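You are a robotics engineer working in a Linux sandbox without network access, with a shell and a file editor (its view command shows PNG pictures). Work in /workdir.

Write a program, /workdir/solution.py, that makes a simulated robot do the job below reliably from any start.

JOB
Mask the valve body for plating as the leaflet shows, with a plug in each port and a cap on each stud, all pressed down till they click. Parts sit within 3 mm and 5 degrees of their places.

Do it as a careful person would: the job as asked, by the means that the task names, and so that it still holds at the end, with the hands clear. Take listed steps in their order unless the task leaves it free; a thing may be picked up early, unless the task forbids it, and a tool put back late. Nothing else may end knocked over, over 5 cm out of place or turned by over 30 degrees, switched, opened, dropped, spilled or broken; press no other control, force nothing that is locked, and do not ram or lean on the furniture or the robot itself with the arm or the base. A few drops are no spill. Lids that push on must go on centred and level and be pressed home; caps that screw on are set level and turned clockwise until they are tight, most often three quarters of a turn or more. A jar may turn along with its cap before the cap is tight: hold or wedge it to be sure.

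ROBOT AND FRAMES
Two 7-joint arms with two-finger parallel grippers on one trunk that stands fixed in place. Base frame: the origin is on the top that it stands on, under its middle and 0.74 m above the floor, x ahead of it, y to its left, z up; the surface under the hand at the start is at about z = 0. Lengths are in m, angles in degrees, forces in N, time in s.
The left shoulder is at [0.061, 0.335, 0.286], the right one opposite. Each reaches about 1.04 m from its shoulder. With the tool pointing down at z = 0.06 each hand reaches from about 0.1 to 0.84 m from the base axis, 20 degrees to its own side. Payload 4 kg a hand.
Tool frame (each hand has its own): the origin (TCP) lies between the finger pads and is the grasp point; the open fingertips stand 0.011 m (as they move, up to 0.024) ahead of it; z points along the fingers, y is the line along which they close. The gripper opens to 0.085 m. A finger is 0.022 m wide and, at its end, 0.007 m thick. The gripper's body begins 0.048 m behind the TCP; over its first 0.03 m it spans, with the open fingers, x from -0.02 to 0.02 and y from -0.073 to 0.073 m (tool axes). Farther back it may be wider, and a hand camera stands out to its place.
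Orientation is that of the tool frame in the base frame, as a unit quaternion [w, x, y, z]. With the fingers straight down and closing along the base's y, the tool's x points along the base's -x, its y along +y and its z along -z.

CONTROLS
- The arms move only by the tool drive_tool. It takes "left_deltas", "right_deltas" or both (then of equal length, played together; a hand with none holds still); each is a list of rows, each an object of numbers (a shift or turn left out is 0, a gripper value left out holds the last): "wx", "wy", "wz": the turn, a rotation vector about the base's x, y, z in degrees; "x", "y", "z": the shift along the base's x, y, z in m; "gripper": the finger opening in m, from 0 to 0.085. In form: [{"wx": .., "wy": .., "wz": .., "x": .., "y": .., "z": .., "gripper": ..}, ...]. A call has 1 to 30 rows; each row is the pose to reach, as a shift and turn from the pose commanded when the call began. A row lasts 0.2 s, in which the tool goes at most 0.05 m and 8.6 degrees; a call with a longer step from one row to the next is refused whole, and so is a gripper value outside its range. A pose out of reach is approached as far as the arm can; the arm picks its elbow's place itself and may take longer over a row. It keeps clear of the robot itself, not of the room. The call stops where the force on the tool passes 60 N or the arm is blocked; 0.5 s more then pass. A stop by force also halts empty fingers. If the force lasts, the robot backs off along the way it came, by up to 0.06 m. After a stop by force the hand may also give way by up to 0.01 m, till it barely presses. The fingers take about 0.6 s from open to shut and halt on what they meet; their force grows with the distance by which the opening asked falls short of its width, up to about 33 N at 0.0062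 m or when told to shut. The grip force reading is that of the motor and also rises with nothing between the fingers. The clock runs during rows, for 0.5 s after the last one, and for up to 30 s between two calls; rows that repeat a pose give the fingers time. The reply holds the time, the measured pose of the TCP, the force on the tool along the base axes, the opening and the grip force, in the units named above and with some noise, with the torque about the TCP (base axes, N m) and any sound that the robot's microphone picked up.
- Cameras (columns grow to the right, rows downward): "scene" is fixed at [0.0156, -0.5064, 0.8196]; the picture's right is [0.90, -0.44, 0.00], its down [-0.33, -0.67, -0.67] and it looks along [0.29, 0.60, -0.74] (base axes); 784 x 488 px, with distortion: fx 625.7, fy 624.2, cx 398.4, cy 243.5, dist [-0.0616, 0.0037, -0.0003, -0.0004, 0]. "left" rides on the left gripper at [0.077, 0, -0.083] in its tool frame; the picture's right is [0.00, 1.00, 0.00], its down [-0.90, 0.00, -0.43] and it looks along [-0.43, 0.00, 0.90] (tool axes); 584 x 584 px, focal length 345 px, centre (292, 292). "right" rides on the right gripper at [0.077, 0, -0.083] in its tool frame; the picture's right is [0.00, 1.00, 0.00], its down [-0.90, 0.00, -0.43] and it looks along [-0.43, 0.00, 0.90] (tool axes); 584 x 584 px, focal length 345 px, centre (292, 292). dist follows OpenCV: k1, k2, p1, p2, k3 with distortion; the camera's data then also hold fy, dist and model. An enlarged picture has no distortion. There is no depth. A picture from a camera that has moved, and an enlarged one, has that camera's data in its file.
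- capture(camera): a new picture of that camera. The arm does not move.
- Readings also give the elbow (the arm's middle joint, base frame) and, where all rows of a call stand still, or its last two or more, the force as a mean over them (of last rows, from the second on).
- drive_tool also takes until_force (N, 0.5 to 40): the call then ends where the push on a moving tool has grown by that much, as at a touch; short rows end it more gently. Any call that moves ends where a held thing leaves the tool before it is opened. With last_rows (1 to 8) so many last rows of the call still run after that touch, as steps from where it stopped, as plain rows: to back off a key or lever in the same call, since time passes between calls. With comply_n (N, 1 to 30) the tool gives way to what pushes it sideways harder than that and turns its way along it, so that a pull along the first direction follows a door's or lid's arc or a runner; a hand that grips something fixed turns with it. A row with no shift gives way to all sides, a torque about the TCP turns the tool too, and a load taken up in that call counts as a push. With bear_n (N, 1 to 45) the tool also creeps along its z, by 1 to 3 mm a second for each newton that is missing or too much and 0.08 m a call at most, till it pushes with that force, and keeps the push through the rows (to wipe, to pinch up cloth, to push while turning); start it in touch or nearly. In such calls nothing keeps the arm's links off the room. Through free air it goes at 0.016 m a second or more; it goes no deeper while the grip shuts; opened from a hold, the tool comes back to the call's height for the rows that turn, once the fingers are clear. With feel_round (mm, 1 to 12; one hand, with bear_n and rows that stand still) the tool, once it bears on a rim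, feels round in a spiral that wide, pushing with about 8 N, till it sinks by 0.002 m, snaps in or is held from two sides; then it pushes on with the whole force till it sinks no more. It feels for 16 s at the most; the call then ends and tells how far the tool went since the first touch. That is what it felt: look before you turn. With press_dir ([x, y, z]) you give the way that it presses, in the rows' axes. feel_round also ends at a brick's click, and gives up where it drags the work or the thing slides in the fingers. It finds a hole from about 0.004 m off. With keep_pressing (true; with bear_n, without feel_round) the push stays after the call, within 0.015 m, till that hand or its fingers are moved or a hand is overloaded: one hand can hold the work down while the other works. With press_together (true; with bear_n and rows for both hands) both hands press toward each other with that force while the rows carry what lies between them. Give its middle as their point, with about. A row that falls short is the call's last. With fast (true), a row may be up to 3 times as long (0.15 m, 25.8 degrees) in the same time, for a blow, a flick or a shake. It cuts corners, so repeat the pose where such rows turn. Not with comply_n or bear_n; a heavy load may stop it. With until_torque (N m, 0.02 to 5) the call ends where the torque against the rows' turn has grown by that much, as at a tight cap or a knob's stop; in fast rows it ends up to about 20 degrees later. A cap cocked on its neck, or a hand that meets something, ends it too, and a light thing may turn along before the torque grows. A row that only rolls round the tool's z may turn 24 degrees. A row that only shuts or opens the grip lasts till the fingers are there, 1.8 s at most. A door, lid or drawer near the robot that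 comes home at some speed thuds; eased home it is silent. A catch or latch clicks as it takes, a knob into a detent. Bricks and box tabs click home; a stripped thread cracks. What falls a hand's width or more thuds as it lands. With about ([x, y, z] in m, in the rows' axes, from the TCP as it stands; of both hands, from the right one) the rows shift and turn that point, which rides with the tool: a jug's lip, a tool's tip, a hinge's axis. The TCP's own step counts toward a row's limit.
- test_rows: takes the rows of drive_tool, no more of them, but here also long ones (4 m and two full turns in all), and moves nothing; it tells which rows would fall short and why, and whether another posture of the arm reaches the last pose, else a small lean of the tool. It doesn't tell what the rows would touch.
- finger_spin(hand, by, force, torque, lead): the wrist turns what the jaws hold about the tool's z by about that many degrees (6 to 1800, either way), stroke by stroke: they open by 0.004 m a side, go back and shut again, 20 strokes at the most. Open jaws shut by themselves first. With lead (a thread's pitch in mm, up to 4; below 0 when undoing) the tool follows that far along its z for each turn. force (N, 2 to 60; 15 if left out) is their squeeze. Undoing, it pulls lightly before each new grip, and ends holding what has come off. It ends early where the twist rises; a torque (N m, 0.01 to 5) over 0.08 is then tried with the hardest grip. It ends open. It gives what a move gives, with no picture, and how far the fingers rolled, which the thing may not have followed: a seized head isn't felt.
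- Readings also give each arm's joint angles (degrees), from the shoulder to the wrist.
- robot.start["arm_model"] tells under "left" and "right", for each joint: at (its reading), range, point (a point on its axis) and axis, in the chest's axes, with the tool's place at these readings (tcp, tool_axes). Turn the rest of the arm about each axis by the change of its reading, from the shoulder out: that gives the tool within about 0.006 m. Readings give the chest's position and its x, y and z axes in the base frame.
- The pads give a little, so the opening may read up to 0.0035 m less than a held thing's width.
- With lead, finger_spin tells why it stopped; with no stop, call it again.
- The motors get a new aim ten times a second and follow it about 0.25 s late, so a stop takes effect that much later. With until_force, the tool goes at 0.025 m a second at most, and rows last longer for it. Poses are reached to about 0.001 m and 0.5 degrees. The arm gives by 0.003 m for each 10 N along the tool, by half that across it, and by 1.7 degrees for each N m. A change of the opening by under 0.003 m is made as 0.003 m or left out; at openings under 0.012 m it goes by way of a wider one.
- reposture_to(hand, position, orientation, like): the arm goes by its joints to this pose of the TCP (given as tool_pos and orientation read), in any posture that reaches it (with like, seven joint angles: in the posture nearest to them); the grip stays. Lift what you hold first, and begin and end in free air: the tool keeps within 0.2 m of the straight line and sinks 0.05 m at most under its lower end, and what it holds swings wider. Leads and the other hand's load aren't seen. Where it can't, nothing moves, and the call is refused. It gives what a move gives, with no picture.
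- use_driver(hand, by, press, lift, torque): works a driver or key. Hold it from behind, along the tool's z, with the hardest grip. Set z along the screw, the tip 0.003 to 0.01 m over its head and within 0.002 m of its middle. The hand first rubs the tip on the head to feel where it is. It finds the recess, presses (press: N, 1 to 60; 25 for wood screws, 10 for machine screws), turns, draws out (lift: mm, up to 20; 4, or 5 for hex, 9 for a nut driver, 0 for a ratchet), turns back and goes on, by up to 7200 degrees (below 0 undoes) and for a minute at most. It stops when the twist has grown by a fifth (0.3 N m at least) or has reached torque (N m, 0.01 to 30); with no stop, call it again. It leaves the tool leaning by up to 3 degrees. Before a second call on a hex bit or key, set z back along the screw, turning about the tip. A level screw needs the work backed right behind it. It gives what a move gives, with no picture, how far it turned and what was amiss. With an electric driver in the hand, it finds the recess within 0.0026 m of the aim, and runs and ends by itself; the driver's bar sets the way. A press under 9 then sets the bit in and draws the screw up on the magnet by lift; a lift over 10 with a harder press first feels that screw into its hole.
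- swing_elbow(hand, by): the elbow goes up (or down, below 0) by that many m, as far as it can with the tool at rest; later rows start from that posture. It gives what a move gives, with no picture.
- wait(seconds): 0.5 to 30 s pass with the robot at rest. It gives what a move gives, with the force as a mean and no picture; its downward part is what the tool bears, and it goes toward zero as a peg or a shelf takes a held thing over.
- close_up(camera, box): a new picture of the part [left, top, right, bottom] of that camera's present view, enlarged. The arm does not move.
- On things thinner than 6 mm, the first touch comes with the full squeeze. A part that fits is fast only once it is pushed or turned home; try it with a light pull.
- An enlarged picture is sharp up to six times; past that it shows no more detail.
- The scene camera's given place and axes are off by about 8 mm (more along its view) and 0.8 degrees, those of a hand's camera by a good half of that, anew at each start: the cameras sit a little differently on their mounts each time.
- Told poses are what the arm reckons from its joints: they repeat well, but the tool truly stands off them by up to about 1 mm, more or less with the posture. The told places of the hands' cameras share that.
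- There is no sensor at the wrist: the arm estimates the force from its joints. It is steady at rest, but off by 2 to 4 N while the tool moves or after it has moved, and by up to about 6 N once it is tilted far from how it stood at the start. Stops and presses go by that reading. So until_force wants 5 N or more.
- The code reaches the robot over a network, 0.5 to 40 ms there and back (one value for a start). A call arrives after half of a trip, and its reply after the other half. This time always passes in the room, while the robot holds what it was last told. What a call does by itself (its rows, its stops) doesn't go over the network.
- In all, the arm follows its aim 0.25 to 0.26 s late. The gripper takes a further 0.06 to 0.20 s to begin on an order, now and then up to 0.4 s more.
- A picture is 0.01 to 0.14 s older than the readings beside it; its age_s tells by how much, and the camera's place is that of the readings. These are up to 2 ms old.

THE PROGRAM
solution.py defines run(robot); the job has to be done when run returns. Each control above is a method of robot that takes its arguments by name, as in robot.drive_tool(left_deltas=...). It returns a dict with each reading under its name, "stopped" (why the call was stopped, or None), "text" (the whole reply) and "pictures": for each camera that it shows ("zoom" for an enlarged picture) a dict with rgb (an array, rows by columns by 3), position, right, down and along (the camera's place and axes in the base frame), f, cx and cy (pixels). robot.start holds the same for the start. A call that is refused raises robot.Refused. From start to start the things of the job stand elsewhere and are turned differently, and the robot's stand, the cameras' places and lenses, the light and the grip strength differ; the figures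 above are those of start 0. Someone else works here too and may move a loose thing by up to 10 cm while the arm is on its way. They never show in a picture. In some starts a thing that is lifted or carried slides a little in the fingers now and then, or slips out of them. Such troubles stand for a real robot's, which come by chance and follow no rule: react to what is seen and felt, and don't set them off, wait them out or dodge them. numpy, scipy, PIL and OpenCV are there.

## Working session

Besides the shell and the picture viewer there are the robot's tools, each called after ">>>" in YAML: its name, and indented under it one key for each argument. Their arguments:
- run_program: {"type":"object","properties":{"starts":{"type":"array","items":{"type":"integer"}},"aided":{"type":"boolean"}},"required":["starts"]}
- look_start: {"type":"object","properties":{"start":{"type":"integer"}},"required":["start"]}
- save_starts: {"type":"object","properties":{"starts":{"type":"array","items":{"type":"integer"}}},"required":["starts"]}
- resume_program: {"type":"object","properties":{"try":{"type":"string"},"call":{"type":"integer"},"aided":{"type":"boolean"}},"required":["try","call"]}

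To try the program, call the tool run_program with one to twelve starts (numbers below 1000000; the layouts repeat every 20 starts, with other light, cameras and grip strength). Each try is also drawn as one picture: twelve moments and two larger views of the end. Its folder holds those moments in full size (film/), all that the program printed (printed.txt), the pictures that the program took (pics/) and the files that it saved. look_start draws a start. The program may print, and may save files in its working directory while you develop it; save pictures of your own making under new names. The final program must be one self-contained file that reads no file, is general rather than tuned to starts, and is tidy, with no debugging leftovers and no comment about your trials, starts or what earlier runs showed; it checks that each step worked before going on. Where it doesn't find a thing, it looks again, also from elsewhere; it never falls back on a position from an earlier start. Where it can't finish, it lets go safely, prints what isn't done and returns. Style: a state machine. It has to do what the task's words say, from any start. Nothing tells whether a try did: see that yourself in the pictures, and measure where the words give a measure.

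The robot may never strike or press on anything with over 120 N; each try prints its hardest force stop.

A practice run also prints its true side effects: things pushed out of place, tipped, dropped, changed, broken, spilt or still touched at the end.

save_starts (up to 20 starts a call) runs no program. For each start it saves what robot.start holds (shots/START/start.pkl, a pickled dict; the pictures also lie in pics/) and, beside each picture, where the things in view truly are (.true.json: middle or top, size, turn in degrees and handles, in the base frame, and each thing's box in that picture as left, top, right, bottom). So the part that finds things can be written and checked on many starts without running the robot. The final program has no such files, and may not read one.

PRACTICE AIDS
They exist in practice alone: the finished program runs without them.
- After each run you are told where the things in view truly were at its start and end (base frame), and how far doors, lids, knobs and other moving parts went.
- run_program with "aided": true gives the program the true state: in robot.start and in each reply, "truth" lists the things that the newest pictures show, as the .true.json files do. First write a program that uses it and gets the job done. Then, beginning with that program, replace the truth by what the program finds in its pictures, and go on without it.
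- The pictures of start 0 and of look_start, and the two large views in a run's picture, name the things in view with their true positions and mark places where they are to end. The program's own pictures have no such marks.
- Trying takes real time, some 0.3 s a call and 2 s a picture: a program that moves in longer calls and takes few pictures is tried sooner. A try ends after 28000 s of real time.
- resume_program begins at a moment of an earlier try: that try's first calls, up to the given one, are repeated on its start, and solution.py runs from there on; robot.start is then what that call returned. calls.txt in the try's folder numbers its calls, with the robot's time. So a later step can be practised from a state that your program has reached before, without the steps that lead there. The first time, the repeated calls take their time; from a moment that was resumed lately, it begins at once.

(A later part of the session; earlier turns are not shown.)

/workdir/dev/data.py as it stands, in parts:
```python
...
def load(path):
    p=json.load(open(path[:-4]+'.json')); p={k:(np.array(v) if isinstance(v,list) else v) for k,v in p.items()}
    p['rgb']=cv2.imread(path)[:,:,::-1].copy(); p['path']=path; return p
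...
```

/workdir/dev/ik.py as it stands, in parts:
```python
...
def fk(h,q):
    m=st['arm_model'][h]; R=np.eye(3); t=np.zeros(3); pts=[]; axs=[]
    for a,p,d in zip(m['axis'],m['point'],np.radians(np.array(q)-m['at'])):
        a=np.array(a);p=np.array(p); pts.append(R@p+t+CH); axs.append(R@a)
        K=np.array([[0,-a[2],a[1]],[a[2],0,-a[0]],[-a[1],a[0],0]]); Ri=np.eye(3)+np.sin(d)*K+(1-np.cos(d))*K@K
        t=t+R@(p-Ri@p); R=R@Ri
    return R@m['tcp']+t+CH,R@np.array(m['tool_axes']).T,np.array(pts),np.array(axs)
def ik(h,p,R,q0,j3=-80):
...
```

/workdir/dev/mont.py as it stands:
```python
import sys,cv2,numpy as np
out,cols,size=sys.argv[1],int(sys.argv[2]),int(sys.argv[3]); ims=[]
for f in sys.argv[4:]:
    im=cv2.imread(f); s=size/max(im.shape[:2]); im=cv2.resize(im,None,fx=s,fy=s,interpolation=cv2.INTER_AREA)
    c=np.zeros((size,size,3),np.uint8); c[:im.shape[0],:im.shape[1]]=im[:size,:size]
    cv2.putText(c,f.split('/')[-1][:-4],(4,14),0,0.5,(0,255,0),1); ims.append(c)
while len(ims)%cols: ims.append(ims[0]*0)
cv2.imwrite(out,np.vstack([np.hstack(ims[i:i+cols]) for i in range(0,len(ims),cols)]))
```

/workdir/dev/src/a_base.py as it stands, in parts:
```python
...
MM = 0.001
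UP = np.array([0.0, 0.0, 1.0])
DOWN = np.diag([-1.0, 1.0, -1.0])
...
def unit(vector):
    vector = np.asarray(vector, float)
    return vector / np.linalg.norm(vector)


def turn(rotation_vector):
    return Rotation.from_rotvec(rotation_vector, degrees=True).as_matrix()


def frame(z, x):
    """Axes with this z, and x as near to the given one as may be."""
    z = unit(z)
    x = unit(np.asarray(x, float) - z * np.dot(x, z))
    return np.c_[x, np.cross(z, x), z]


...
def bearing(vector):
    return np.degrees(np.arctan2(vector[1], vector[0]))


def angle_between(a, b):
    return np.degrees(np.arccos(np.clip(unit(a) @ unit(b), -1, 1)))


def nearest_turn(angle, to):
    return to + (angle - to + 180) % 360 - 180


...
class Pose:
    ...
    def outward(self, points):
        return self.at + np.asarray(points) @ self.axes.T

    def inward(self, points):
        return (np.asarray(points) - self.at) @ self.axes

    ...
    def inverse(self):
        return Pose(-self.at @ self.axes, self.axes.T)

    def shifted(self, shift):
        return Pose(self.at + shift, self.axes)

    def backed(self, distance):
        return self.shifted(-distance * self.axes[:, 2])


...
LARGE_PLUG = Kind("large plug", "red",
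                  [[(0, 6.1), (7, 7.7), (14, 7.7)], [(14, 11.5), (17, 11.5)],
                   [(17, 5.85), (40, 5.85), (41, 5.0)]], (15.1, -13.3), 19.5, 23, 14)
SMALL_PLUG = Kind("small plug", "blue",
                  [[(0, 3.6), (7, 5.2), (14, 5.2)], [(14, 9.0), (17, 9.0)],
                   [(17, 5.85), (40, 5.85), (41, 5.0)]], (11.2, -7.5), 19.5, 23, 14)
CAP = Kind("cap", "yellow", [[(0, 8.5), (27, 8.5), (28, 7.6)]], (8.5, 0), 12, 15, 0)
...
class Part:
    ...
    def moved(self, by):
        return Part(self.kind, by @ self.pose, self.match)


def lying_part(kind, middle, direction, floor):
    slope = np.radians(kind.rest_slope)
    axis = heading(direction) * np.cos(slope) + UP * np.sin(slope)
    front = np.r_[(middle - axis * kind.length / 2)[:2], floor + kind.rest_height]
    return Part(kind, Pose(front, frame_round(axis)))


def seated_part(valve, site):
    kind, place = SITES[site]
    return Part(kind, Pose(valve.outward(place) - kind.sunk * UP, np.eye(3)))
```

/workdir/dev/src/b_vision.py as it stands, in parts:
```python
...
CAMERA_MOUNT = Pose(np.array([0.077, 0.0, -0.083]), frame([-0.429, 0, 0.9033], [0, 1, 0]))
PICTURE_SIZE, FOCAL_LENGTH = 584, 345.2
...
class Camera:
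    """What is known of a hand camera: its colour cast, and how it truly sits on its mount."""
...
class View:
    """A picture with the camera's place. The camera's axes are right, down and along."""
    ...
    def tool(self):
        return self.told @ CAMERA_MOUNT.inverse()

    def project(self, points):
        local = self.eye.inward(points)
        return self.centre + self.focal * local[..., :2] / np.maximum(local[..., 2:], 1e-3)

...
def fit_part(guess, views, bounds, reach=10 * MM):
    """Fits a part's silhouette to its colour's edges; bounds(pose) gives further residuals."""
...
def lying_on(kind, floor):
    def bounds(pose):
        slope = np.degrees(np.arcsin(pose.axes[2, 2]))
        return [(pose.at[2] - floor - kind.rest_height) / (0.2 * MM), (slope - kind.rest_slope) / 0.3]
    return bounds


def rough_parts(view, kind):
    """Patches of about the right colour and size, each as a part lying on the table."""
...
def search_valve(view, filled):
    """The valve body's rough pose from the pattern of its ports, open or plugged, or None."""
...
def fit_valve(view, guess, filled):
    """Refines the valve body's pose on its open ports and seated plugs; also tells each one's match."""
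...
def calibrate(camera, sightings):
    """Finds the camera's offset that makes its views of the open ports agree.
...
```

View /workdir/dev/a.png

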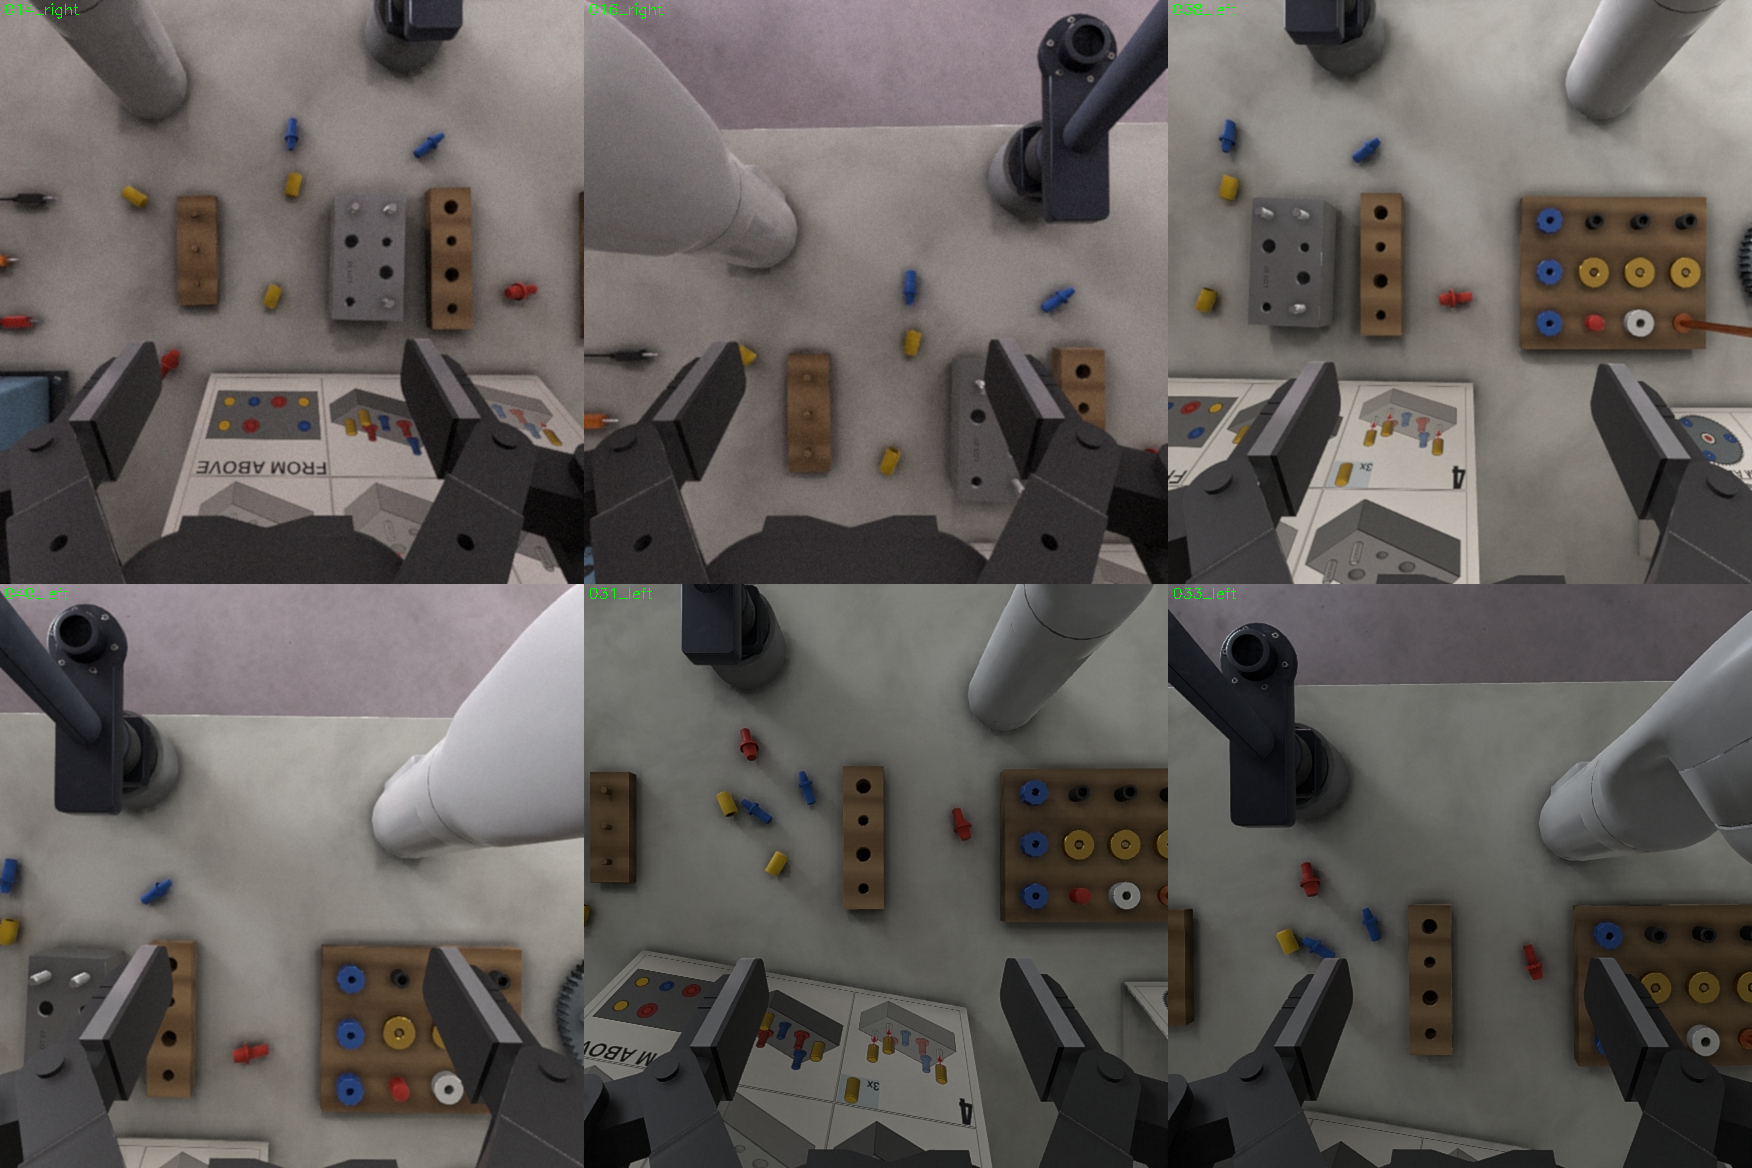

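```bash
cd /workdir && cat > dev/src/d_hands.py <<'EOF'

# ---------------------------------------------------------------- the arms

SIDES = {"left": 1, "right": -1}
SHOULDER = np.array([0.06, 0.333, 0.286])
WRIST_LENGTH = 0.31


class Setback(Exception):
    """A step didn't work out."""


def oriented(yaw, lean=(0, 0, 0)):
    """The axes of a tool that points down, is turned by yaw and then leaned by a rotation vector."""
    return turn(lean) @ turn(yaw * UP) @ DOWN


def yaw_and_lean(axes):
    hinge = np.cross(-UP, axes[:, 2])
    lean = hinge * angle_between(-UP, axes[:, 2]) / max(np.linalg.norm(hinge), 1e-9)
    return bearing((turn(-lean) @ axes @ DOWN)[:, 0]), lean


class Hand:
    """One arm with its gripper and camera. Both hands share the newest readings."""

    def __init__(self, robot, name, readings):
        self.robot, self.name, self.side, self.readings = robot, name, SIDES[name], readings
        self.camera = Camera()

    def read(self, key):
        return self.readings[f"{self.name}_{key}"]

    @property
    def pose(self):
        w, x, y, z = self.read("orientation")
        return Pose(np.array(self.read("tool_pos")), Rotation.from_quat([x, y, z, w]).as_matrix())

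    @property
    def width(self):
        return self.read("gripper_width")

    def wrist_offset(self, pose):
        return pose.backed(WRIST_LENGTH).at - SHOULDER * [1, self.side, 1]

    def easy_yaw(self, pose):
        """The yaw at which the last joint is in the middle of its range."""
        return bearing(self.wrist_offset(pose)) + 180 * self.side

    def path(self, ways, step, angle_step):
        """Poses in short steps through the ways, turning so that the last joint keeps in range."""
        at, (yaw, lean) = self.pose.at, yaw_and_lean(self.pose.axes)
        yaw = nearest_turn(yaw, self.easy_yaw(self.pose) - self.side * self.read("joint angles")[6])
        poses = []
        for way in ways:
            next_yaw, next_lean = yaw_and_lean(way.axes)
            next_yaw = nearest_turn(next_yaw, self.easy_yaw(way))
            swing = np.linalg.norm([*(next_lean - lean), next_yaw - yaw])
            count = int(max(np.linalg.norm(way.at - at) / step, swing / angle_step)) + 1
            poses += [Pose(at + (way.at - at) * share,
                           oriented(yaw + (next_yaw - yaw) * share, lean + (next_lean - lean) * share))
                      for share in np.arange(1, count + 1) / count]
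            at, yaw, lean = way.at, next_yaw, next_lean
        return poses

    def deltas(self, poses, start, width=None):
        rows = [dict(zip(("x", "y", "z", "wx", "wy", "wz"), np.r_[
            pose.at - start.at, Rotation.from_matrix(pose.axes @ start.axes.T).as_rotvec(degrees=True)
        ].tolist())) for pose in poses]
        if width is not None:
            rows[0]["gripper"] = float(width)
        return {f"{self.name}_deltas": rows}

    def reaches(self, *ways):
        reply = self.robot.test_rows(**self.deltas(self.path(ways, 0.15, 30), self.pose))
        return "every row is in reach" in reply["text"]

    def drive(self, poses, start, width=None, **options):
        reply = self.robot.drive_tool(**self.deltas(poses, start, width), **options)
        self.readings.update(reply)
        return reply

    def go(self, *ways, width=None, step=0.04, **options):
        poses, start = self.path(ways, step, 7) + [ways[-1]], self.pose
        for first in range(0, len(poses), 30):
            reply = self.drive(poses[first:first + 30], start, width, **options)
            if reply["stopped"] or "out of reach" in reply["text"]:
                raise Setback(f"the {self.name} hand didn't get through: {reply['stopped'] or 'out of reach'}")
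            start = poses[first:first + 30][-1]

    def settle(self, pose):
        """Takes out what a move has left of its error."""
        for _ in range(3):
            if np.linalg.norm(self.pose.at - pose.at) < 0.25 * MM:
                return
            self.go(pose)

    def grip(self, width):
        self.drive([self.pose] * 2, self.pose, width)

    def look(self, at=None, reach=None):
        """A picture; with a point, an enlarged one of what lies within reach of it."""
        if at is None:
            return View(self.robot.capture(camera=self.name)["pictures"][self.name], self.camera)
        local = (self.pose @ CAMERA_MOUNT @ self.camera.offset).inward(at)
        half = int(np.clip(FOCAL_LENGTH * reach / local[2], 49, PICTURE_SIZE / 2))
        middle = np.clip(PICTURE_SIZE / 2 + FOCAL_LENGTH * local[:2] / local[2], half, PICTURE_SIZE - half)
        box = [int(edge) for edge in (*(middle.round() - half), *(middle.round() + half))]
        return View(self.robot.close_up(camera=self.name, box=box)["pictures"]["zoom"], self.camera)
EOF
cat > dev/exp1.py <<'EOF'

np.set_printoptions(precision=2,suppress=True,linewidth=190)
def tip_ahead(w): return .011+np.sqrt(.0575**2-(.037-(.0854-w)/2)**2)-.044
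def run(robot):
    rd=dict(robot.start); H={n:Hand(robot,n,rd) for n in SIDES}; log=open('log.txt','w')
    def P(*a): print(*a,file=log,flush=True)
    def st(h,tag): P(tag,h.name,'t',rd['t'],'p',h.read('tool_pos'),'q',h.read('joint angles'),'F',h.read('force'),'w',h.width,'g',h.read('grasp_force'))
    T=robot.start['truth']
    V=np.array([t for t in T if t['name']=='valve body'][0]['centre']); V[2]=0.042
    def park(h):
        p=Pose(np.array([0.30,h.side*0.66,0.34]),DOWN); h.go(Pose(p.at,oriented(h.easy_yaw(p)))); st(h,'park')
    order=sorted(H.values(),key=lambda h:-h.side*h.pose.at[1])
    for h in order:
        p=h.pose; h.go(Pose(np.array([min(p.at[0],0.42),p.at[1],0.36]),p.axes)); park(h)
    valves={}
    for h in order:
        R=oriented(0,[0,25.4,0]); h.go(Pose(np.array([0.33,0.15*h.side,0.45])-R@CAMERA_MOUNT.at,R)); h.look()
        mid=h.easy_yaw(Pose(V,DOWN)); sight=[]
        for dy,tilt,dist in [(-90,25,0.2),(-90,0,0.2),(0,0,0.25),(90,0,0.2)]:
            for extra in (0,0.04,0.08):
                R=turn([0,0,mid+h.side*dy])@turn([0,tilt,0])@DOWN
                ray=R@unit([-0.3 if tilt==0 else -0.4,0,0.95]); pose=Pose(V-ray*(dist+extra)-R@CAMERA_MOUNT.at,R)
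                if h.reaches(pose): break
            else: continue
            h.go(pose); v=h.look(V,0.087); sc,val=search_valve(v,set()); sight.append((v,fit_valve(v,val,set())[0]))
        valves[h.name],e=calibrate(h.camera,sight); P('cal',h.name,e,valves[h.name].at*1e3)
        park(h)
    A,B=H['left'],H['right']; filled=set()
    names={LARGE_PLUG:'large masking plug',SMALL_PLUG:'small masking plug',CAP:'masking cap'}
    for site,kind,idx in [(0,LARGE_PLUG,0),(2,SMALL_PLUG,0),(5,CAP,1)]:
        c=np.array([t for t in T if t['name']==names[kind]][idx]['centre']); P('=====',kind.name,c)
        R=oriented(0); A.go(Pose(c+[0.03,0,0.14],R)); v=A.look(c,0.045)
        g=min(rough_parts(v,kind),key=lambda p:np.linalg.norm(p.middle-c))
        fits=[fit_part(lying_part(kind,g.middle,bearing(g.axis)+f,0),[v],lying_on(kind,0)) for f in (0,180)]
        P([f.match for f in fits]); part=max(fits,key=lambda f:f.match); P(part.middle*1e3,part.axis)
        if kind is CAP:
            s=[v.brightness[tuple(np.int32(v.project(f.pose.at))[::-1])] for f in fits]; part=fits[int(np.argmin(s))]; P('ends',s)
        R=frame(-UP,-part.axis); w=2*kind.radius
        def grasp_of(part):
            R=frame(-UP,-part.axis); at=part.pose.outward((kind.front_grip-0.011)*UP); at[2]=0.003+tip_ahead(w); return Pose(at,R)
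        G=grasp_of(part); A.go(G.backed(0.14),G.backed(0.05),width=w+0.014); v=A.look(part.middle,0.04)
        part2=fit_part(part,[v],lying_on(kind,0)); P('refit',part2.match,(part2.middle-part.middle)*1e3,part2.axis); part=part2
        G=grasp_of(part); A.go(G.backed(0.03)); A.settle(G.backed(0.03)); A.go(G,step=0.01,until_force=10); st(A,'down'); P('err',(A.pose.at-G.at)*1e3)
        A.grip(0); st(A,'grip'); held=part.moved(A.pose.inverse()); P('held',held.pose.at*1e3,held.axis)
        A.go(G.backed(0.15)); st(A,'lift'); v=A.look(A.pose.outward(held.middle),0.04)
        def in_pads(tool):
            def b(pose):
                l=tool.inverse()@pose; return [l.at[1]/(0.3*MM),l.axes[1,2]/0.02]
            return b
        f=fit_part(held.moved(A.pose),[v],in_pads(A.pose)); held=f.moved(A.pose.inverse()); P('held seen',f.match,held.pose.at*1e3,held.axis)
        W=turn(-25*UP); tb=np.radians(35); zb=W@[0,np.sin(tb),-np.cos(tb)]; za=W@[0,-np.cos(tb),-np.sin(tb)]
        want=Pose(np.array([0.26,0.06,0.17]),frame(-zb,za)); have=Pose(held.pose.at,frame(held.axis,UP))
        OA=want@have.inverse(); A.go(OA); st(A,'offer')
        RB=frame(zb,W@[-1,0,0]); part=held.moved(A.pose)
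        def take_of(part,RB):
            return Pose(part.pose.outward((kind.back_grip+tip_ahead(2*kind.back_radius))*UP),frame(-part.axis,RB[:,0]))
        TB=take_of(part,RB); B.go(TB.backed(0.12),TB.backed(0.045),width=2*kind.back_radius+0.016); st(B,'pre-take')
        va,vb=A.look(part.middle,0.04),B.look(part.middle,0.04)
        fa=fit_part(part,[va],in_pads(A.pose)); fb=fit_part(part,[vb],lambda p:[]); f=fit_part(part,[va,vb],lambda p:[])
        for n,x in (('A',fa),('B',fb),('AB',f)): l=x.moved(TB.inverse()); P(n,'%.2f'%x.match,l.middle*1e3,l.axis)
        TB=take_of(f,RB); B.go(TB.backed(0.03)); B.settle(TB.backed(0.03)); B.go(TB,step=0.01,until_force=10); st(B,'take'); P('err',(B.pose.at-TB.at)*1e3)
        B.look(); A.look()
        B.grip(0); st(B,'grip'); st(A,'A'); A.grip(w+0.014); st(B,'released'); held=f.moved(B.pose.inverse()); P('heldB',held.pose.at*1e3,held.axis)
        A.go(A.pose.backed(0.04)); part=held.moved(B.pose)
        va,vb=A.look(part.middle,0.04),B.look(part.middle,0.04)
        fb=fit_part(part,[vb],in_pads(B.pose)); f=fit_part(part,[va,vb],lambda p:[])
        for n,x in (('B',fb),('AB',f)): l=x.moved(B.pose.inverse()); P(n,'%.2f'%x.match,l.pose.at*1e3,l.axis)
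        held=fb.moved(B.pose.inverse())
        A.go(A.pose.backed(0.06)); park(A)
        valve=valves[B.name]; R=oriented(180+20)
        def insert_of(valve,held):
            s=seated_part(valve,site); 
            if kind is CAP: s.pose.at[2]+=0.0
            return Pose(s.pose.at,frame(UP,R[:,0]))@Pose(held.pose.at,frame(held.axis,[1,0,0])).inverse()
        I=insert_of(valve,held); gap=0.022 if kind is CAP else 0.014
        B.go(I.shifted(0.12*UP),I.shifted((gap+0.03)*UP)); st(B,'hover')
        v=B.look(); val,m=fit_valve(v,valve,filled); P('valve',(val.at-valve.at)*1e3,m)
        v=B.look(B.pose.outward(held.middle),0.04); fb=fit_part(held.moved(B.pose),[v],in_pads(B.pose)); held=fb.moved(B.pose.inverse()); P('B','%.2f'%fb.match,held.pose.at*1e3,held.axis)
        I=insert_of(val,held); top=I.shifted((gap+0.004)*UP); B.go(top); B.settle(top); st(B,'top'); B.look(B.pose.outward(held.middle),0.04)
        for k in range(1,18):
            r=B.drive([B.pose.shifted(-0.002*UP)]*2,B.pose); P(k,'above %.1f'%((B.pose.at-I.at)[2]*1e3),(B.pose.at-I.at)[:2]*1e3,B.read('force'),B.width,[l for l in r['text'].split('\n') if 'sound' in l or 'click' in l or 'hear' in l])
            if B.read('force')[2]>38: break
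        P(r['text']); P([k for k in r]); B.look(B.pose.outward(held.middle),0.04)
        B.drive([B.pose.shifted(0.008*UP)]*2,B.pose); st(B,'unload')
        B.grip(2*kind.back_radius+0.012); B.go(B.pose.shifted(0.06*UP)); B.look(); 
        if site<4: filled.add(site)
        B.go(B.pose.shifted(0.1*UP)); park(B)
EOF
cat dev/src/a_base.py dev/src/b_vision.py dev/src/d_hands.py dev/exp1.py > solution.py
```

```text
(no output)
```

>>> run_program:
  starts: [0]
  aided: true

```text
start 0: the program crashed; ended at 76 s after 40 calls; force stops 0; side effects: none; picture: runs/006_start0/film.png
truly, at the start (base frame, m): valve body middle [0.173, -0.079, 0.032], turned 45.0 degrees; large masking plug middle [0.331, -0.006, 0.01], turned 162.0 degrees; large masking plug middle [0.186, 0.174, 0.01], turned 136.0 degrees; small masking plug middle [0.304, 0.165, 0.008], turned 20.0 degrees; small masking plug middle [0.414, -0.065, 0.008], turned 3.0 degrees; masking cap middle [0.217, 0.039, 0.009], turned 64.0 degrees; masking cap middle [0.342, -0.066, 0.009], turned 144.0 degrees; masking cap middle [0.271, 0.032, 0.009], turned 127.0 degrees; masking leaflet middle [0.573, -0.095, 0.133], turned -96.0 degrees; cap board middle [0.28, -0.22, 0.012], turned -90.0 degrees; red plug middle [0.37, -0.453, 0.007], turned 90.0 degrees; plug holder middle [0.295, 0.1, 0.011], turned -90.0 degrees; thumb nut middle [0.367, 0.306, 0.026], turned -90.0 degrees; thumb nut middle [0.305, 0.306, 0.026], turned -90.0 degrees; orange plug middle [0.29, -0.483, 0.007], turned 90.0 degrees; rod cap middle [0.367, 0.362, 0.028], turned -90.0 degrees
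truly, at the end (base frame, m): valve body middle [0.173, -0.079, 0.032], turned 45.0 degrees; large masking plug middle [0.331, -0.006, 0.01], turned 162.0 degrees; large masking plug middle [0.186, 0.174, 0.01], turned 136.0 degrees; small masking plug middle [0.304, 0.165, 0.008], turned 20.0 degrees; small masking plug middle [0.414, -0.065, 0.008], turned 3.0 degrees; masking cap middle [0.217, 0.039, 0.009], turned 64.0 degrees; masking cap middle [0.342, -0.066, 0.009], turned 144.0 degrees; masking cap middle [0.271, 0.032, 0.009], turned 127.0 degrees; plug holder middle [0.295, 0.1, 0.011], turned -90.0 degrees; masking leaflet middle [0.573, -0.095, 0.133], turned -96.0 degrees; thumb nut middle [0.367, 0.306, 0.026], turned -90.0 degrees; thumb nut middle [0.305, 0.306, 0.026], turned -90.0 degrees; cap board middle [0.28, -0.22, 0.012], turned -90.0 degrees; thumb nut middle [0.243, 0.306, 0.026], turned -90.0 degrees; rod cap middle [0.367, 0.362, 0.028], turned -90.0 degrees; contact disc middle [0.305, 0.362, 0.022], turned -90.0 degrees
Traceback (most recent call last):
  File "solution.py", line 604, in run
    R=oriented(0); A.go(Pose(c+[0.03,0,0.14],R)); v=A.look(c,0.045)
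                   ~~~~^^^^^^^^^^^^^^^^^^^^^^^^^
  File "solution.py", line 551, in go
    raise Setback(f"the {self.name} hand didn't get through: {reply['stopped'] or 'out of reach'}")
<run_path>.Setback: the left hand didn't get through: out of reach
```

```bash
cd /workdir && cat runs/006_start0/log.txt; tail -8 runs/006_start0/calls.txt | cut -c1-400
```

```text
park right t 9.4 p [0.2999, -0.6597, 0.3401] q [-83.2, 17.3, -39.8, 84.0, 11.0, 82.6, -10.3] F [-1.2, -1.1, 1.3] w 0.0851 g 0.1
park left t 18.6 p [0.2999, 0.6602, 0.3402] q [-34.1, 13.4, 26.3, 86.1, -6.1, 81.6, 6.8] F [-0.8, 1.1, 0.7] w 0.0851 g 0.1
cal right 0.0003074697455722579 [172.13 -77.55  41.05]
park right t 43.1 p [0.2998, -0.66, 0.3398] q [-19.8, 16.0, 46.5, 86.0, -11.6, 83.2, 13.2] F [-0.4, 0.2, 1.9] w 0.0851 g 0.1
cal left 0.00013636062780093827 [172.12 -78.77  42.06]
park left t 68.8 p [0.3004, 0.6601, 0.3399] q [76.2, -47.9, 74.9, 86.8, 47.7, 103.2, -47.4] F [-1.9, -0.4, -0.9] w 0.0851 g 0.2
===== large plug [ 0.33 -0.01  0.01]
33 59.5 s drive_tool
34 59.6 s close_up
35 60.0 s test_rows
36 63.4 s drive_tool
37 63.4 s close_up
38 68.8 s drive_tool
39 75.3 s drive_tool
40 76.3 s drive_tool
```

```bash
cd /workdir && python3 - <<'EOF'
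import sys; sys.path.insert(0,'dev')
from ik import *
for h in ('left','right'):
    print(h, st['arm_model'][h]['range'])
    P,R,pts,axs=fk(h,np.zeros(7)); print(P); print(R); print(np.c_[pts,axs])
for s in (1,5,9):
    x=pickle.load(open(f'shots/{s}/start.pkl','rb')); print(x['chest position'],x['chest axes'],x['arm_model']['left']['point'][0],x['arm_model']['right']['point'][0])
EOF
```

```text
left [[-175.0, 175.0], [-126.0, 126.0], [-175.0, 175.0], [2.0, 145.0], [-175.0, 175.0], [-117.0, 117.0], [-175.0, 175.0]]
[0.06  0.329 1.33 ]
[[-1. -0. -0.]
 [ 0. -1. -0.]
 [-0. -0.  1.]]
[[ 0.06   0.33   0.157  0.     0.    -1.   ]
 [ 0.06   0.335  0.286 -0.     1.     0.   ]
 [ 0.06   0.342  0.496  0.    -0.     1.   ]
 [ 0.06   0.336  0.706 -0.     1.     0.   ]
 [ 0.06   0.329  0.915 -0.    -0.     1.   ]
 [ 0.06   0.329  1.021  0.     1.     0.   ]
 [ 0.06   0.329  1.188 -0.    -0.     1.   ]]
right [[-175.0, 175.0], [-126.0, 126.0], [-175.0, 175.0], [2.0, 145.0], [-175.0, 175.0], [-117.0, 117.0], [-175.0, 175.0]]
[ 0.06  -0.328  1.33 ]
[[-1.  0. -0.]
 [-0. -1. -0.]
 [-0. -0.  1.]]
[[ 0.06  -0.33   0.157  0.     0.     1.   ]
 [ 0.06  -0.335  0.286  0.     1.     0.   ]
 [ 0.06  -0.342  0.496  0.    -0.    -1.   ]
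 [ 0.06  -0.335  0.706 -0.     1.     0.   ]
 [ 0.06  -0.329  0.915  0.     0.    -1.   ]
 [ 0.06  -0.329  1.021 -0.     1.     0.   ]
 [ 0.06  -0.328  1.188  0.     0.    -1.   ]]
[-0.0, -0.0, 0.2857] [[1.0, -0.0002, 0.0], [0.0002, 1.0, 0.0], [0.0, 0.0, 1.0]] [0.06, 0.33, -0.1283] [0.06, -0.33, -0.1283]
[-0.0001, -0.0001, 0.2859] [[1.0, 0.0, 0.0], [0.0, 1.0, 0.0], [0.0, 0.0, 1.0]] [0.06, 0.33, -0.1283] [0.06, -0.33, -0.1283]
[-0.0, -0.0001, 0.2858] [[1.0, 0.0, 0.0], [0.0, 1.0, 0.0], [0.0, 0.0, 1.0]] [0.06, 0.33, -0.1283] [0.06, -0.33, -0.1283]
```

```bash
cd /workdir && python3 - <<'EOF'
s=open('dev/src/d_hands.py').read()
s=s.replace('''SHOULDER = np.array([0.06, 0.333, 0.286])
WRIST_LENGTH = 0.31
''','''SHOULDER = np.array([0.06, 0.33, 0.286])
UPPER_ARM, FOREARM, WRIST_LENGTH = 0.42, 0.315, 0.309
JOINT_LIMITS = np.array([175, 126, 175, 145, 175, 117, 175])
''')
s=s.replace('''    def wrist_offset(self, pose):
        return pose.backed(WRIST_LENGTH).at - SHOULDER * [1, self.side, 1]

    def easy_yaw(self, pose):
        """The yaw at which the last joint is in the middle of its range."""
        return bearing(self.wrist_offset(pose)) + 180 * self.side
''','''    def joints(self, pose):
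        """The joint angles that reach a pose with the elbow up."""
        mirror = np.diag([1, self.side, 1])
        wrist = mirror @ pose.backed(WRIST_LENGTH).at - SHOULDER
        bend = np.arccos(np.clip((wrist @ wrist - UPPER_ARM ** 2 - FOREARM ** 2) / (2 * UPPER_ARM * FOREARM), -1, 1))
        lift = np.degrees(np.arctan2(np.hypot(*wrist[:2]), wrist[2])
                          - np.arctan2(FOREARM * np.sin(bend), UPPER_ARM + FOREARM * np.cos(bend)))
        forearm = turn(bearing(wrist) * UP) @ turn([0, lift + np.degrees(bend), 0])
        tool = forearm.T @ mirror @ pose.axes @ mirror @ turn(180 * UP)
        roll = (bearing(tool[:, 2]) + 90) % 180 - 90
        tool = turn(-roll * UP) @ tool
        pitch = np.degrees(np.arctan2(tool[0, 2], tool[2, 2]))
        return np.array([-bearing(wrist), lift, 0, np.degrees(bend), roll, pitch, bearing(tool[1, 1::-1])])

    def easy_yaw(self, pose):
        """The yaw at which the last joint is in the middle of its range."""
        return bearing(pose.backed(WRIST_LENGTH).at - SHOULDER * [1, self.side, 1]) + 180 * self.side
''')
s=s.replace('''    def settle(self, pose):''','''    def travel(self, goal):
        """Goes through free air by the joints, in hops along the straight line, with the elbow up."""
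        for pose in self.path([goal], 0.3, 120):
            orientation = np.roll(Rotation.from_matrix(pose.axes).as_quat(), 1)
            try:
                self.readings.update(self.robot.reposture_to(
                    hand=self.name, position=pose.at.tolist(), orientation=orientation.tolist(),
                    like=np.clip(self.joints(pose), -JOINT_LIMITS, JOINT_LIMITS).tolist()))
            except self.robot.Refused as refusal:
                raise Setback(f"the {self.name} hand found no way: {refusal}") from None

    def settle(self, pose):''')
open('dev/src/d_hands.py','w').write(s)
s=open('dev/exp1.py').read()
s=s.replace("p=Pose(np.array([0.30,h.side*0.66,0.34]),DOWN); h.go(Pose(p.at,oriented(h.easy_yaw(p))))","p=Pose(np.array([0.18,h.side*0.63,0.34]),DOWN); h.travel(Pose(p.at,oriented(h.easy_yaw(p))))")
s=s.replace("h.go(Pose(np.array([0.33,0.15*h.side,0.45])-R@CAMERA_MOUNT.at,R)); h.look()","h.travel(Pose(np.array([0.33,0.15*h.side,0.45])-R@CAMERA_MOUNT.at,R)); st(h,'survey'); h.look()")
s=s.replace("h.go(pose); v=h.look(V,0.087)","h.travel(pose); st(h,'cal'); P(h.joints(pose),(h.pose.at-pose.at)*1e3); v=h.look(V,0.087)")
s=s.replace("A.go(Pose(c+[0.03,0,0.14],R))","A.travel(Pose(c+[0.0,0,0.2],R)); st(A,'over')")
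s=s.replace("G=grasp_of(part); A.go(G.backed(0.14),G.backed(0.05),width=w+0.014)","G=grasp_of(part); A.travel(G.backed(0.2)); A.go(G.backed(0.05),width=w+0.014)")
s=s.replace("A.go(G.backed(0.15)); st(A,'lift')","A.go(G.backed(0.2)); st(A,'lift')")
s=s.replace("A.go(OA); st(A,'offer')","A.travel(OA.backed(0.06)); A.go(OA); st(A,'offer')")
s=s.replace("B.go(TB.backed(0.12),TB.backed(0.045),width","B.travel(TB.backed(0.14)); B.go(TB.backed(0.045),width")
s=s.replace("B.go(I.shifted(0.12*UP),I.shifted((gap+0.03)*UP))","B.travel(I.shifted(0.15*UP)); B.go(I.shifted((gap+0.03)*UP))")
s=s.replace("A.go(A.pose.backed(0.06)); park(A)","A.go(A.pose.backed(0.06),A.pose.backed(0.06).shifted(0.08*UP)); park(A)")
open('dev/exp1.py','w').write(s)
EOF
cat dev/src/a_base.py dev/src/b_vision.py dev/src/d_hands.py dev/exp1.py > solution.py
python3 - <<'EOF'
import sys; sys.path.insert(0,'/workdir/dev'); import os; os.chdir('/workdir')
import ik
exec(open('solution.py').read())
for n in SIDES:
    h=Hand(None,n,{})
    for q in ([20,30,0,100,40,60,-100],[-30,-10,0,80,-70,90,150]):
        P,R,_,_=ik.fk(n,q); print(q,h.joints(Pose(P,R)))
EOF
```

```text
[20, 30, 0, 100, 40, 60, -100] [  20.1    29.95    0.    100.04   39.96   60.06 -100.06]
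[-30, -10, 0, 80, -70, 90, 150] [-29.61 -10.08   0.    79.97 -69.87  89.69 149.77]
[20, 30, 0, 100, 40, 60, -100] [  20.15   29.97    0.    100.02   39.95   60.08 -100.1 ]
[-30, -10, 0, 80, -70, 90, 150] [-29.54 -10.08   0.    79.98 -69.84  89.62 149.76]
```

>>> run_program:
  starts: [0]
  aided: true

```text
start 0: the program crashed; ended at 160 s after 83 calls; force stops 0; side effects: mk large0 is still touched; picture: runs/007_start0/film.png
truly, at the start (base frame, m): valve body middle [0.173, -0.079, 0.032], turned 45.0 degrees; large masking plug middle [0.331, -0.006, 0.01], turned 162.0 degrees; large masking plug middle [0.186, 0.174, 0.01], turned 136.0 degrees; small masking plug middle [0.304, 0.165, 0.008], turned 20.0 degrees; small masking plug middle [0.414, -0.065, 0.008], turned 3.0 degrees; masking cap middle [0.217, 0.039, 0.009], turned 64.0 degrees; masking cap middle [0.342, -0.066, 0.009], turned 144.0 degrees; masking cap middle [0.271, 0.032, 0.009], turned 127.0 degrees; masking leaflet middle [0.573, -0.095, 0.133], turned -96.0 degrees; cap board middle [0.28, -0.22, 0.012], turned -90.0 degrees; red plug middle [0.37, -0.453, 0.007], turned 90.0 degrees; plug holder middle [0.295, 0.1, 0.011], turned -90.0 degrees; thumb nut middle [0.367, 0.306, 0.026], turned -90.0 degrees; thumb nut middle [0.305, 0.306, 0.026], turned -90.0 degrees; orange plug middle [0.29, -0.483, 0.007], turned 90.0 degrees; rod cap middle [0.367, 0.362, 0.028], turned -90.0 degrees
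truly, at the end (base frame, m): valve body middle [0.173, -0.079, 0.032], turned 45.0 degrees; large masking plug middle [0.255, 0.054, 0.184], turned 49.0 degrees; large masking plug middle [0.186, 0.174, 0.01], turned 136.0 degrees; small masking plug middle [0.304, 0.165, 0.008], turned 20.0 degrees; small masking plug middle [0.414, -0.065, 0.008], turned 3.0 degrees; masking cap middle [0.217, 0.039, 0.009], turned 64.0 degrees; masking cap middle [0.342, -0.066, 0.009], turned 144.0 degrees; masking cap middle [0.271, 0.032, 0.009], turned 127.0 degrees; plug holder middle [0.295, 0.1, 0.011], turned -90.0 degrees; thumb nut middle [0.243, 0.306, 0.026], turned -90.0 degrees; thumb nut middle [0.305, 0.306, 0.026], turned -90.0 degrees; cap board middle [0.28, -0.22, 0.012], turned -90.0 degrees; barrel gear wheel middle [0.29, 0.64, 0.065], turned -90.0 degrees; thumb nut middle [0.367, 0.306, 0.026], turned -90.0 degrees; contact rod middle [0.367, 0.474, 0.074], turned -90.0 degrees; masking leaflet middle [0.573, -0.095, 0.133], turned -96.0 degrees
Traceback (most recent call last):
  File "solution.py", line 671, in run
    B.travel(I.shifted(0.15*UP)); B.go(I.shifted((gap+0.03)*UP)); st(B,'hover')
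    ~~~~~~~~^^^^^^^^^^^^^^^^^^^^
  File "solution.py", line 575, in travel
    raise Setback(f"the {self.name} hand found no way: {refusal}") from None
<run_path>.Setback: the right hand found no way: it found no way there; nothing moved
```

```bash
cd /workdir && cut -c1-220 runs/007_start0/log.txt; tail -8 runs/007_start0/calls.txt | cut -c1-400; ls runs/007_start0/pics/*.png | tail -9;  python3 dev/mont.py dev/a.png 4 400 $(ls runs/007_start0/pics/*.png | tail -9 | grep -v xxx | tail -8)
```

```text
park right t 13.3 p [0.1802, -0.6301, 0.34] q [-56.1, 1.6, 12.8, 98.9, -0.4, 79.6, 0.8] F [-0.8, 0.5, 0.2] w 0.0851 g 0.2
park left t 23.6 p [0.1795, 0.6298, 0.3397] q [-51.4, 1.6, 17.9, 98.9, -0.7, 79.8, 1.0] F [1.2, 0.1, 1.3] w 0.0851 g 0.0
survey right t 33.6 p [0.3644, -0.15, 0.3417] q [19.6, 22.9, -3.9, 76.8, -8.7, 103.7, 156.3] F [-0.1, -0.3, 2.2] w 0.0851 g 0.0
cal right t 37.1 p [0.2111, -0.0967, 0.1342] q [30.3, 21.4, -4.1, 125.4, -25.7, 49.9, 141.3] F [-1.2, 0.4, 2.1] w 0.0851 g 0.0
[ 33.64  21.24   0.   125.47 -27.58  50.63 143.05] [-0.44 -0.35  0.11]
cal right t 40.8 p [0.1881, -0.0856, 0.1496] q [60.4, 10.1, -1.8, 130.0, 0.4, 39.8, 93.1] F [-1.0, -0.8, 0.7] w 0.0851 g 0.1
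[ 62.28   9.99   0.   129.9    0.    40.11  93.49] [-0.2   0.29 -0.12]
cal right t 46.7 p [0.1723, -0.0806, 0.197] q [69.3, 4.0, 4.1, 125.2, -0.4, 50.8, 0.9] F [0.8, -1.6, 0.2] w 0.0851 g 0.1
[ 65.76   3.96   0.   125.12   0.    50.91  -0.  ] [ 0.   -0.03 -0.4 ]
cal right t 52.6 p [0.1578, -0.0725, 0.1502] q [69.0, 10.1, 0.3, 129.9, -0.4, 40.2, -92.6] F [-1.2, -1.5, 1.7] w 0.0851 g 0.0
[ 69.25   9.99   0.   129.9    0.    40.11 -93.49] [ 0.1  -0.39  0.48]
cal right 0.00031753264150521845 [172.14 -77.73  40.71]
park right t 60.6 p [0.1796, -0.6302, 0.3398] q [-61.7, 1.9, 7.3, 98.5, -0.4, 79.9, 0.9] F [0.2, -0.2, 1.3] w 0.0851 g 0.0
survey left t 70.6 p [0.3636, 0.1495, 0.3419] q [20.3, 22.9, -2.9, 76.8, -9.1, 103.8, 156.4] F [-1.9, 1.2, 1.0] w 0.0851 g 0.1
cal left t 74.5 p [0.2139, -0.0676, 0.1338] q [50.0, 34.2, -3.4, 100.4, -25.1, 58.1, 127.6] F [-0.4, 1.1, -0.3] w 0.0851 g 0.0
[ 52.39  33.79   0.   100.73 -27.31  58.54 129.29] [ 0.16  0.14 -0.29]
cal left t 77.5 p [0.1893, -0.0743, 0.1497] q [74.9, 26.1, 3.8, 104.5, -2.2, 49.4, 94.5] F [-1.6, 0.6, 0.8] w 0.0851 g 0.0
[ 72.29  26.13   0.   104.32   0.    49.55  92.26] [ 0.13  0.23 -0.02]
cal left t 83.3 p [0.1728, -0.0774, 0.1975] q [74.7, 21.9, 0.5, 100.6, -0.3, 57.4, 0.5] F [-0.1, 0.5, 0.2] w 0.0851 g 0.0
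[ 74.56  21.94   0.   100.55   0.    57.51  -0.  ] [ 0.26 -0.06  0.1 ]
cal left t 89.2 p [0.1571, -0.0833, 0.1499] q [76.7, 26.2, 0.2, 104.3, -0.3, 49.6, -91.7] F [-0.3, -0.3, 0.3] w 0.0851 g 0.0
[ 76.82  26.13   0.   104.32   0.    49.55 -92.26] [0.27 0.17 0.18]
cal left 0.000129067702993973 [172.02 -78.77  41.91]
park left t 98.9 p [0.1799, 0.6307, 0.3398] q [-61.0, 2.0, 7.6, 98.5, -0.1, 79.8, 0.4] F [0.0, 0.7, -0.7] w 0.0851 g 0.1
===== large plug [ 0.33 -0.01  0.01]
over left t 108.5 p [0.3313, -0.0061, 0.2102] q [49.7, 22.4, -1.8, 97.2, 0.9, 60.6, 128.3] F [-0.7, 2.1, -0.5] w 0.0851 g 0.0
[np.float64(0.8930041152263375), np.float64(0.2764456981664316)]
[329.92  -5.73  10.39] [-0.3   0.93 -0.23]
refit 1.0 [-0.11 -0.19  0.17] [-0.3   0.93 -0.23]
down left t 122.1 p [0.3337, -0.0168, 0.0268] q [50.5, 41.1, -1.6, 107.0, 2.0, 32.0, 18.8] F [-1.2, -0.6, 1.1] w 0.0368 g 0.1
err [ 0.27  0.23 -0.41]
grip left t 123.4 p [0.3337, -0.0168, 0.0268] q [50.5, 41.1, -1.6, 107.0, 2.0, 31.9, 18.8] F [-1.2, -0.6, 1.0] w 0.0189 g 32.8
held [ 8.44  0.27 11.57] [-0.97  0.    0.23]
lift left t 125.3 p [0.3327, -0.017, 0.228] q [50.8, 22.1, -1.2, 93.9, 0.5, 63.8, 19.6] F [-1.5, 0.4, -0.8] w 0.0189 g 33.0
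held seen 0.609715242881072 [ 5.38  0.74 15.31] [-0.98  0.02  0.19]
offer left t 131.7 p [0.2638, 0.0716, 0.1803] q [-2.1, 38.5, -3.1, 130.4, -60.8, 69.2, -10.2] F [-2.3, -1.1, 1.0] w 0.0189 g 32.8
pre-take right t 143.3 p [0.2369, 0.0126, 0.2444] q [63.5, -3.9, 2.8, 135.4, -9.2, 13.5, 102.6] F [-1.6, -0.2, -1.2] w 0.0276 g 0.0
A 0.70 [ 0.89 -1.37 24.86] [ 0.01  0.03 -1.  ]
B 0.68 [ 1.69  2.06 33.59] [ 0.03 -0.05 -1.  ]
AB 0.50 [ 1.71  2.09 31.83] [ 0.09 -0.05 -0.99]
take right t 150.6 p [0.2458, 0.0411, 0.2043] q [-106.7, -6.2, -169.2, 138.6, -48.2, -4.1, 139.1] F [-0.7, -1.1, -0.8] w 0.0276 g 0.0
err [0.26 0.42 0.04]
grip right t 151.8 p [0.2458, 0.0413, 0.2048] q [-106.7, -6.1, -169.2, 138.6, -48.2, -4.1, 139.1] F [-0.6, -0.2, 1.4] w 0.0113 g 32.6
A left t 151.8 p [0.2638, 0.0715, 0.1801] q [-2.1, 38.6, -3.1, 130.4, -60.8, 69.1, -10.2] F [-2.7, -2.0, 0.4] w 0.0205 g 33.2
released right t 152.9 p [0.2458, 0.0411, 0.2042] q [-106.6, -6.2, -169.1, 138.6, -48.2, -4.1, 139.1] F [-1.0, 0.1, 0.4] w 0.0099 g 33.2
heldB [ 0.   -0.17 47.14] [ 0. -0. -1.]
B 0.49 [ 1.29 -0.44 57.66] [-0.81 -0.06 -0.58]
AB 0.43 [ 1.61 -1.56 43.96] [-0.13  0.04 -0.99]
park left t 160.1 p [0.1798, 0.6304, 0.3398] q [-51.9, 1.6, 17.4, 98.9, -0.7, 79.6, 1.4] F [-1.8, 0.5, -0.7] w 0.0368 g 0.0
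75 151.8 s drive_tool
76 152.9 s drive_tool
77 153.8 s drive_tool
78 153.9 s close_up
79 153.9 s close_up
80 155.8 s drive_tool
81 158.2 s reposture_to
82 160.1 s reposture_to
runs/007_start0/pics/067_zoom.png
runs/007_start0/pics/071_zoom.png
runs/007_start0/pics/080_zoom.png
runs/007_start0/pics/089_zoom.png
runs/007_start0/pics/090_zoom.png
runs/007_start0/pics/095_right.png
runs/007_start0/pics/096_left.png
runs/007_start0/pics/100_zoom.png
runs/007_start0/pics/101_zoom.png
```

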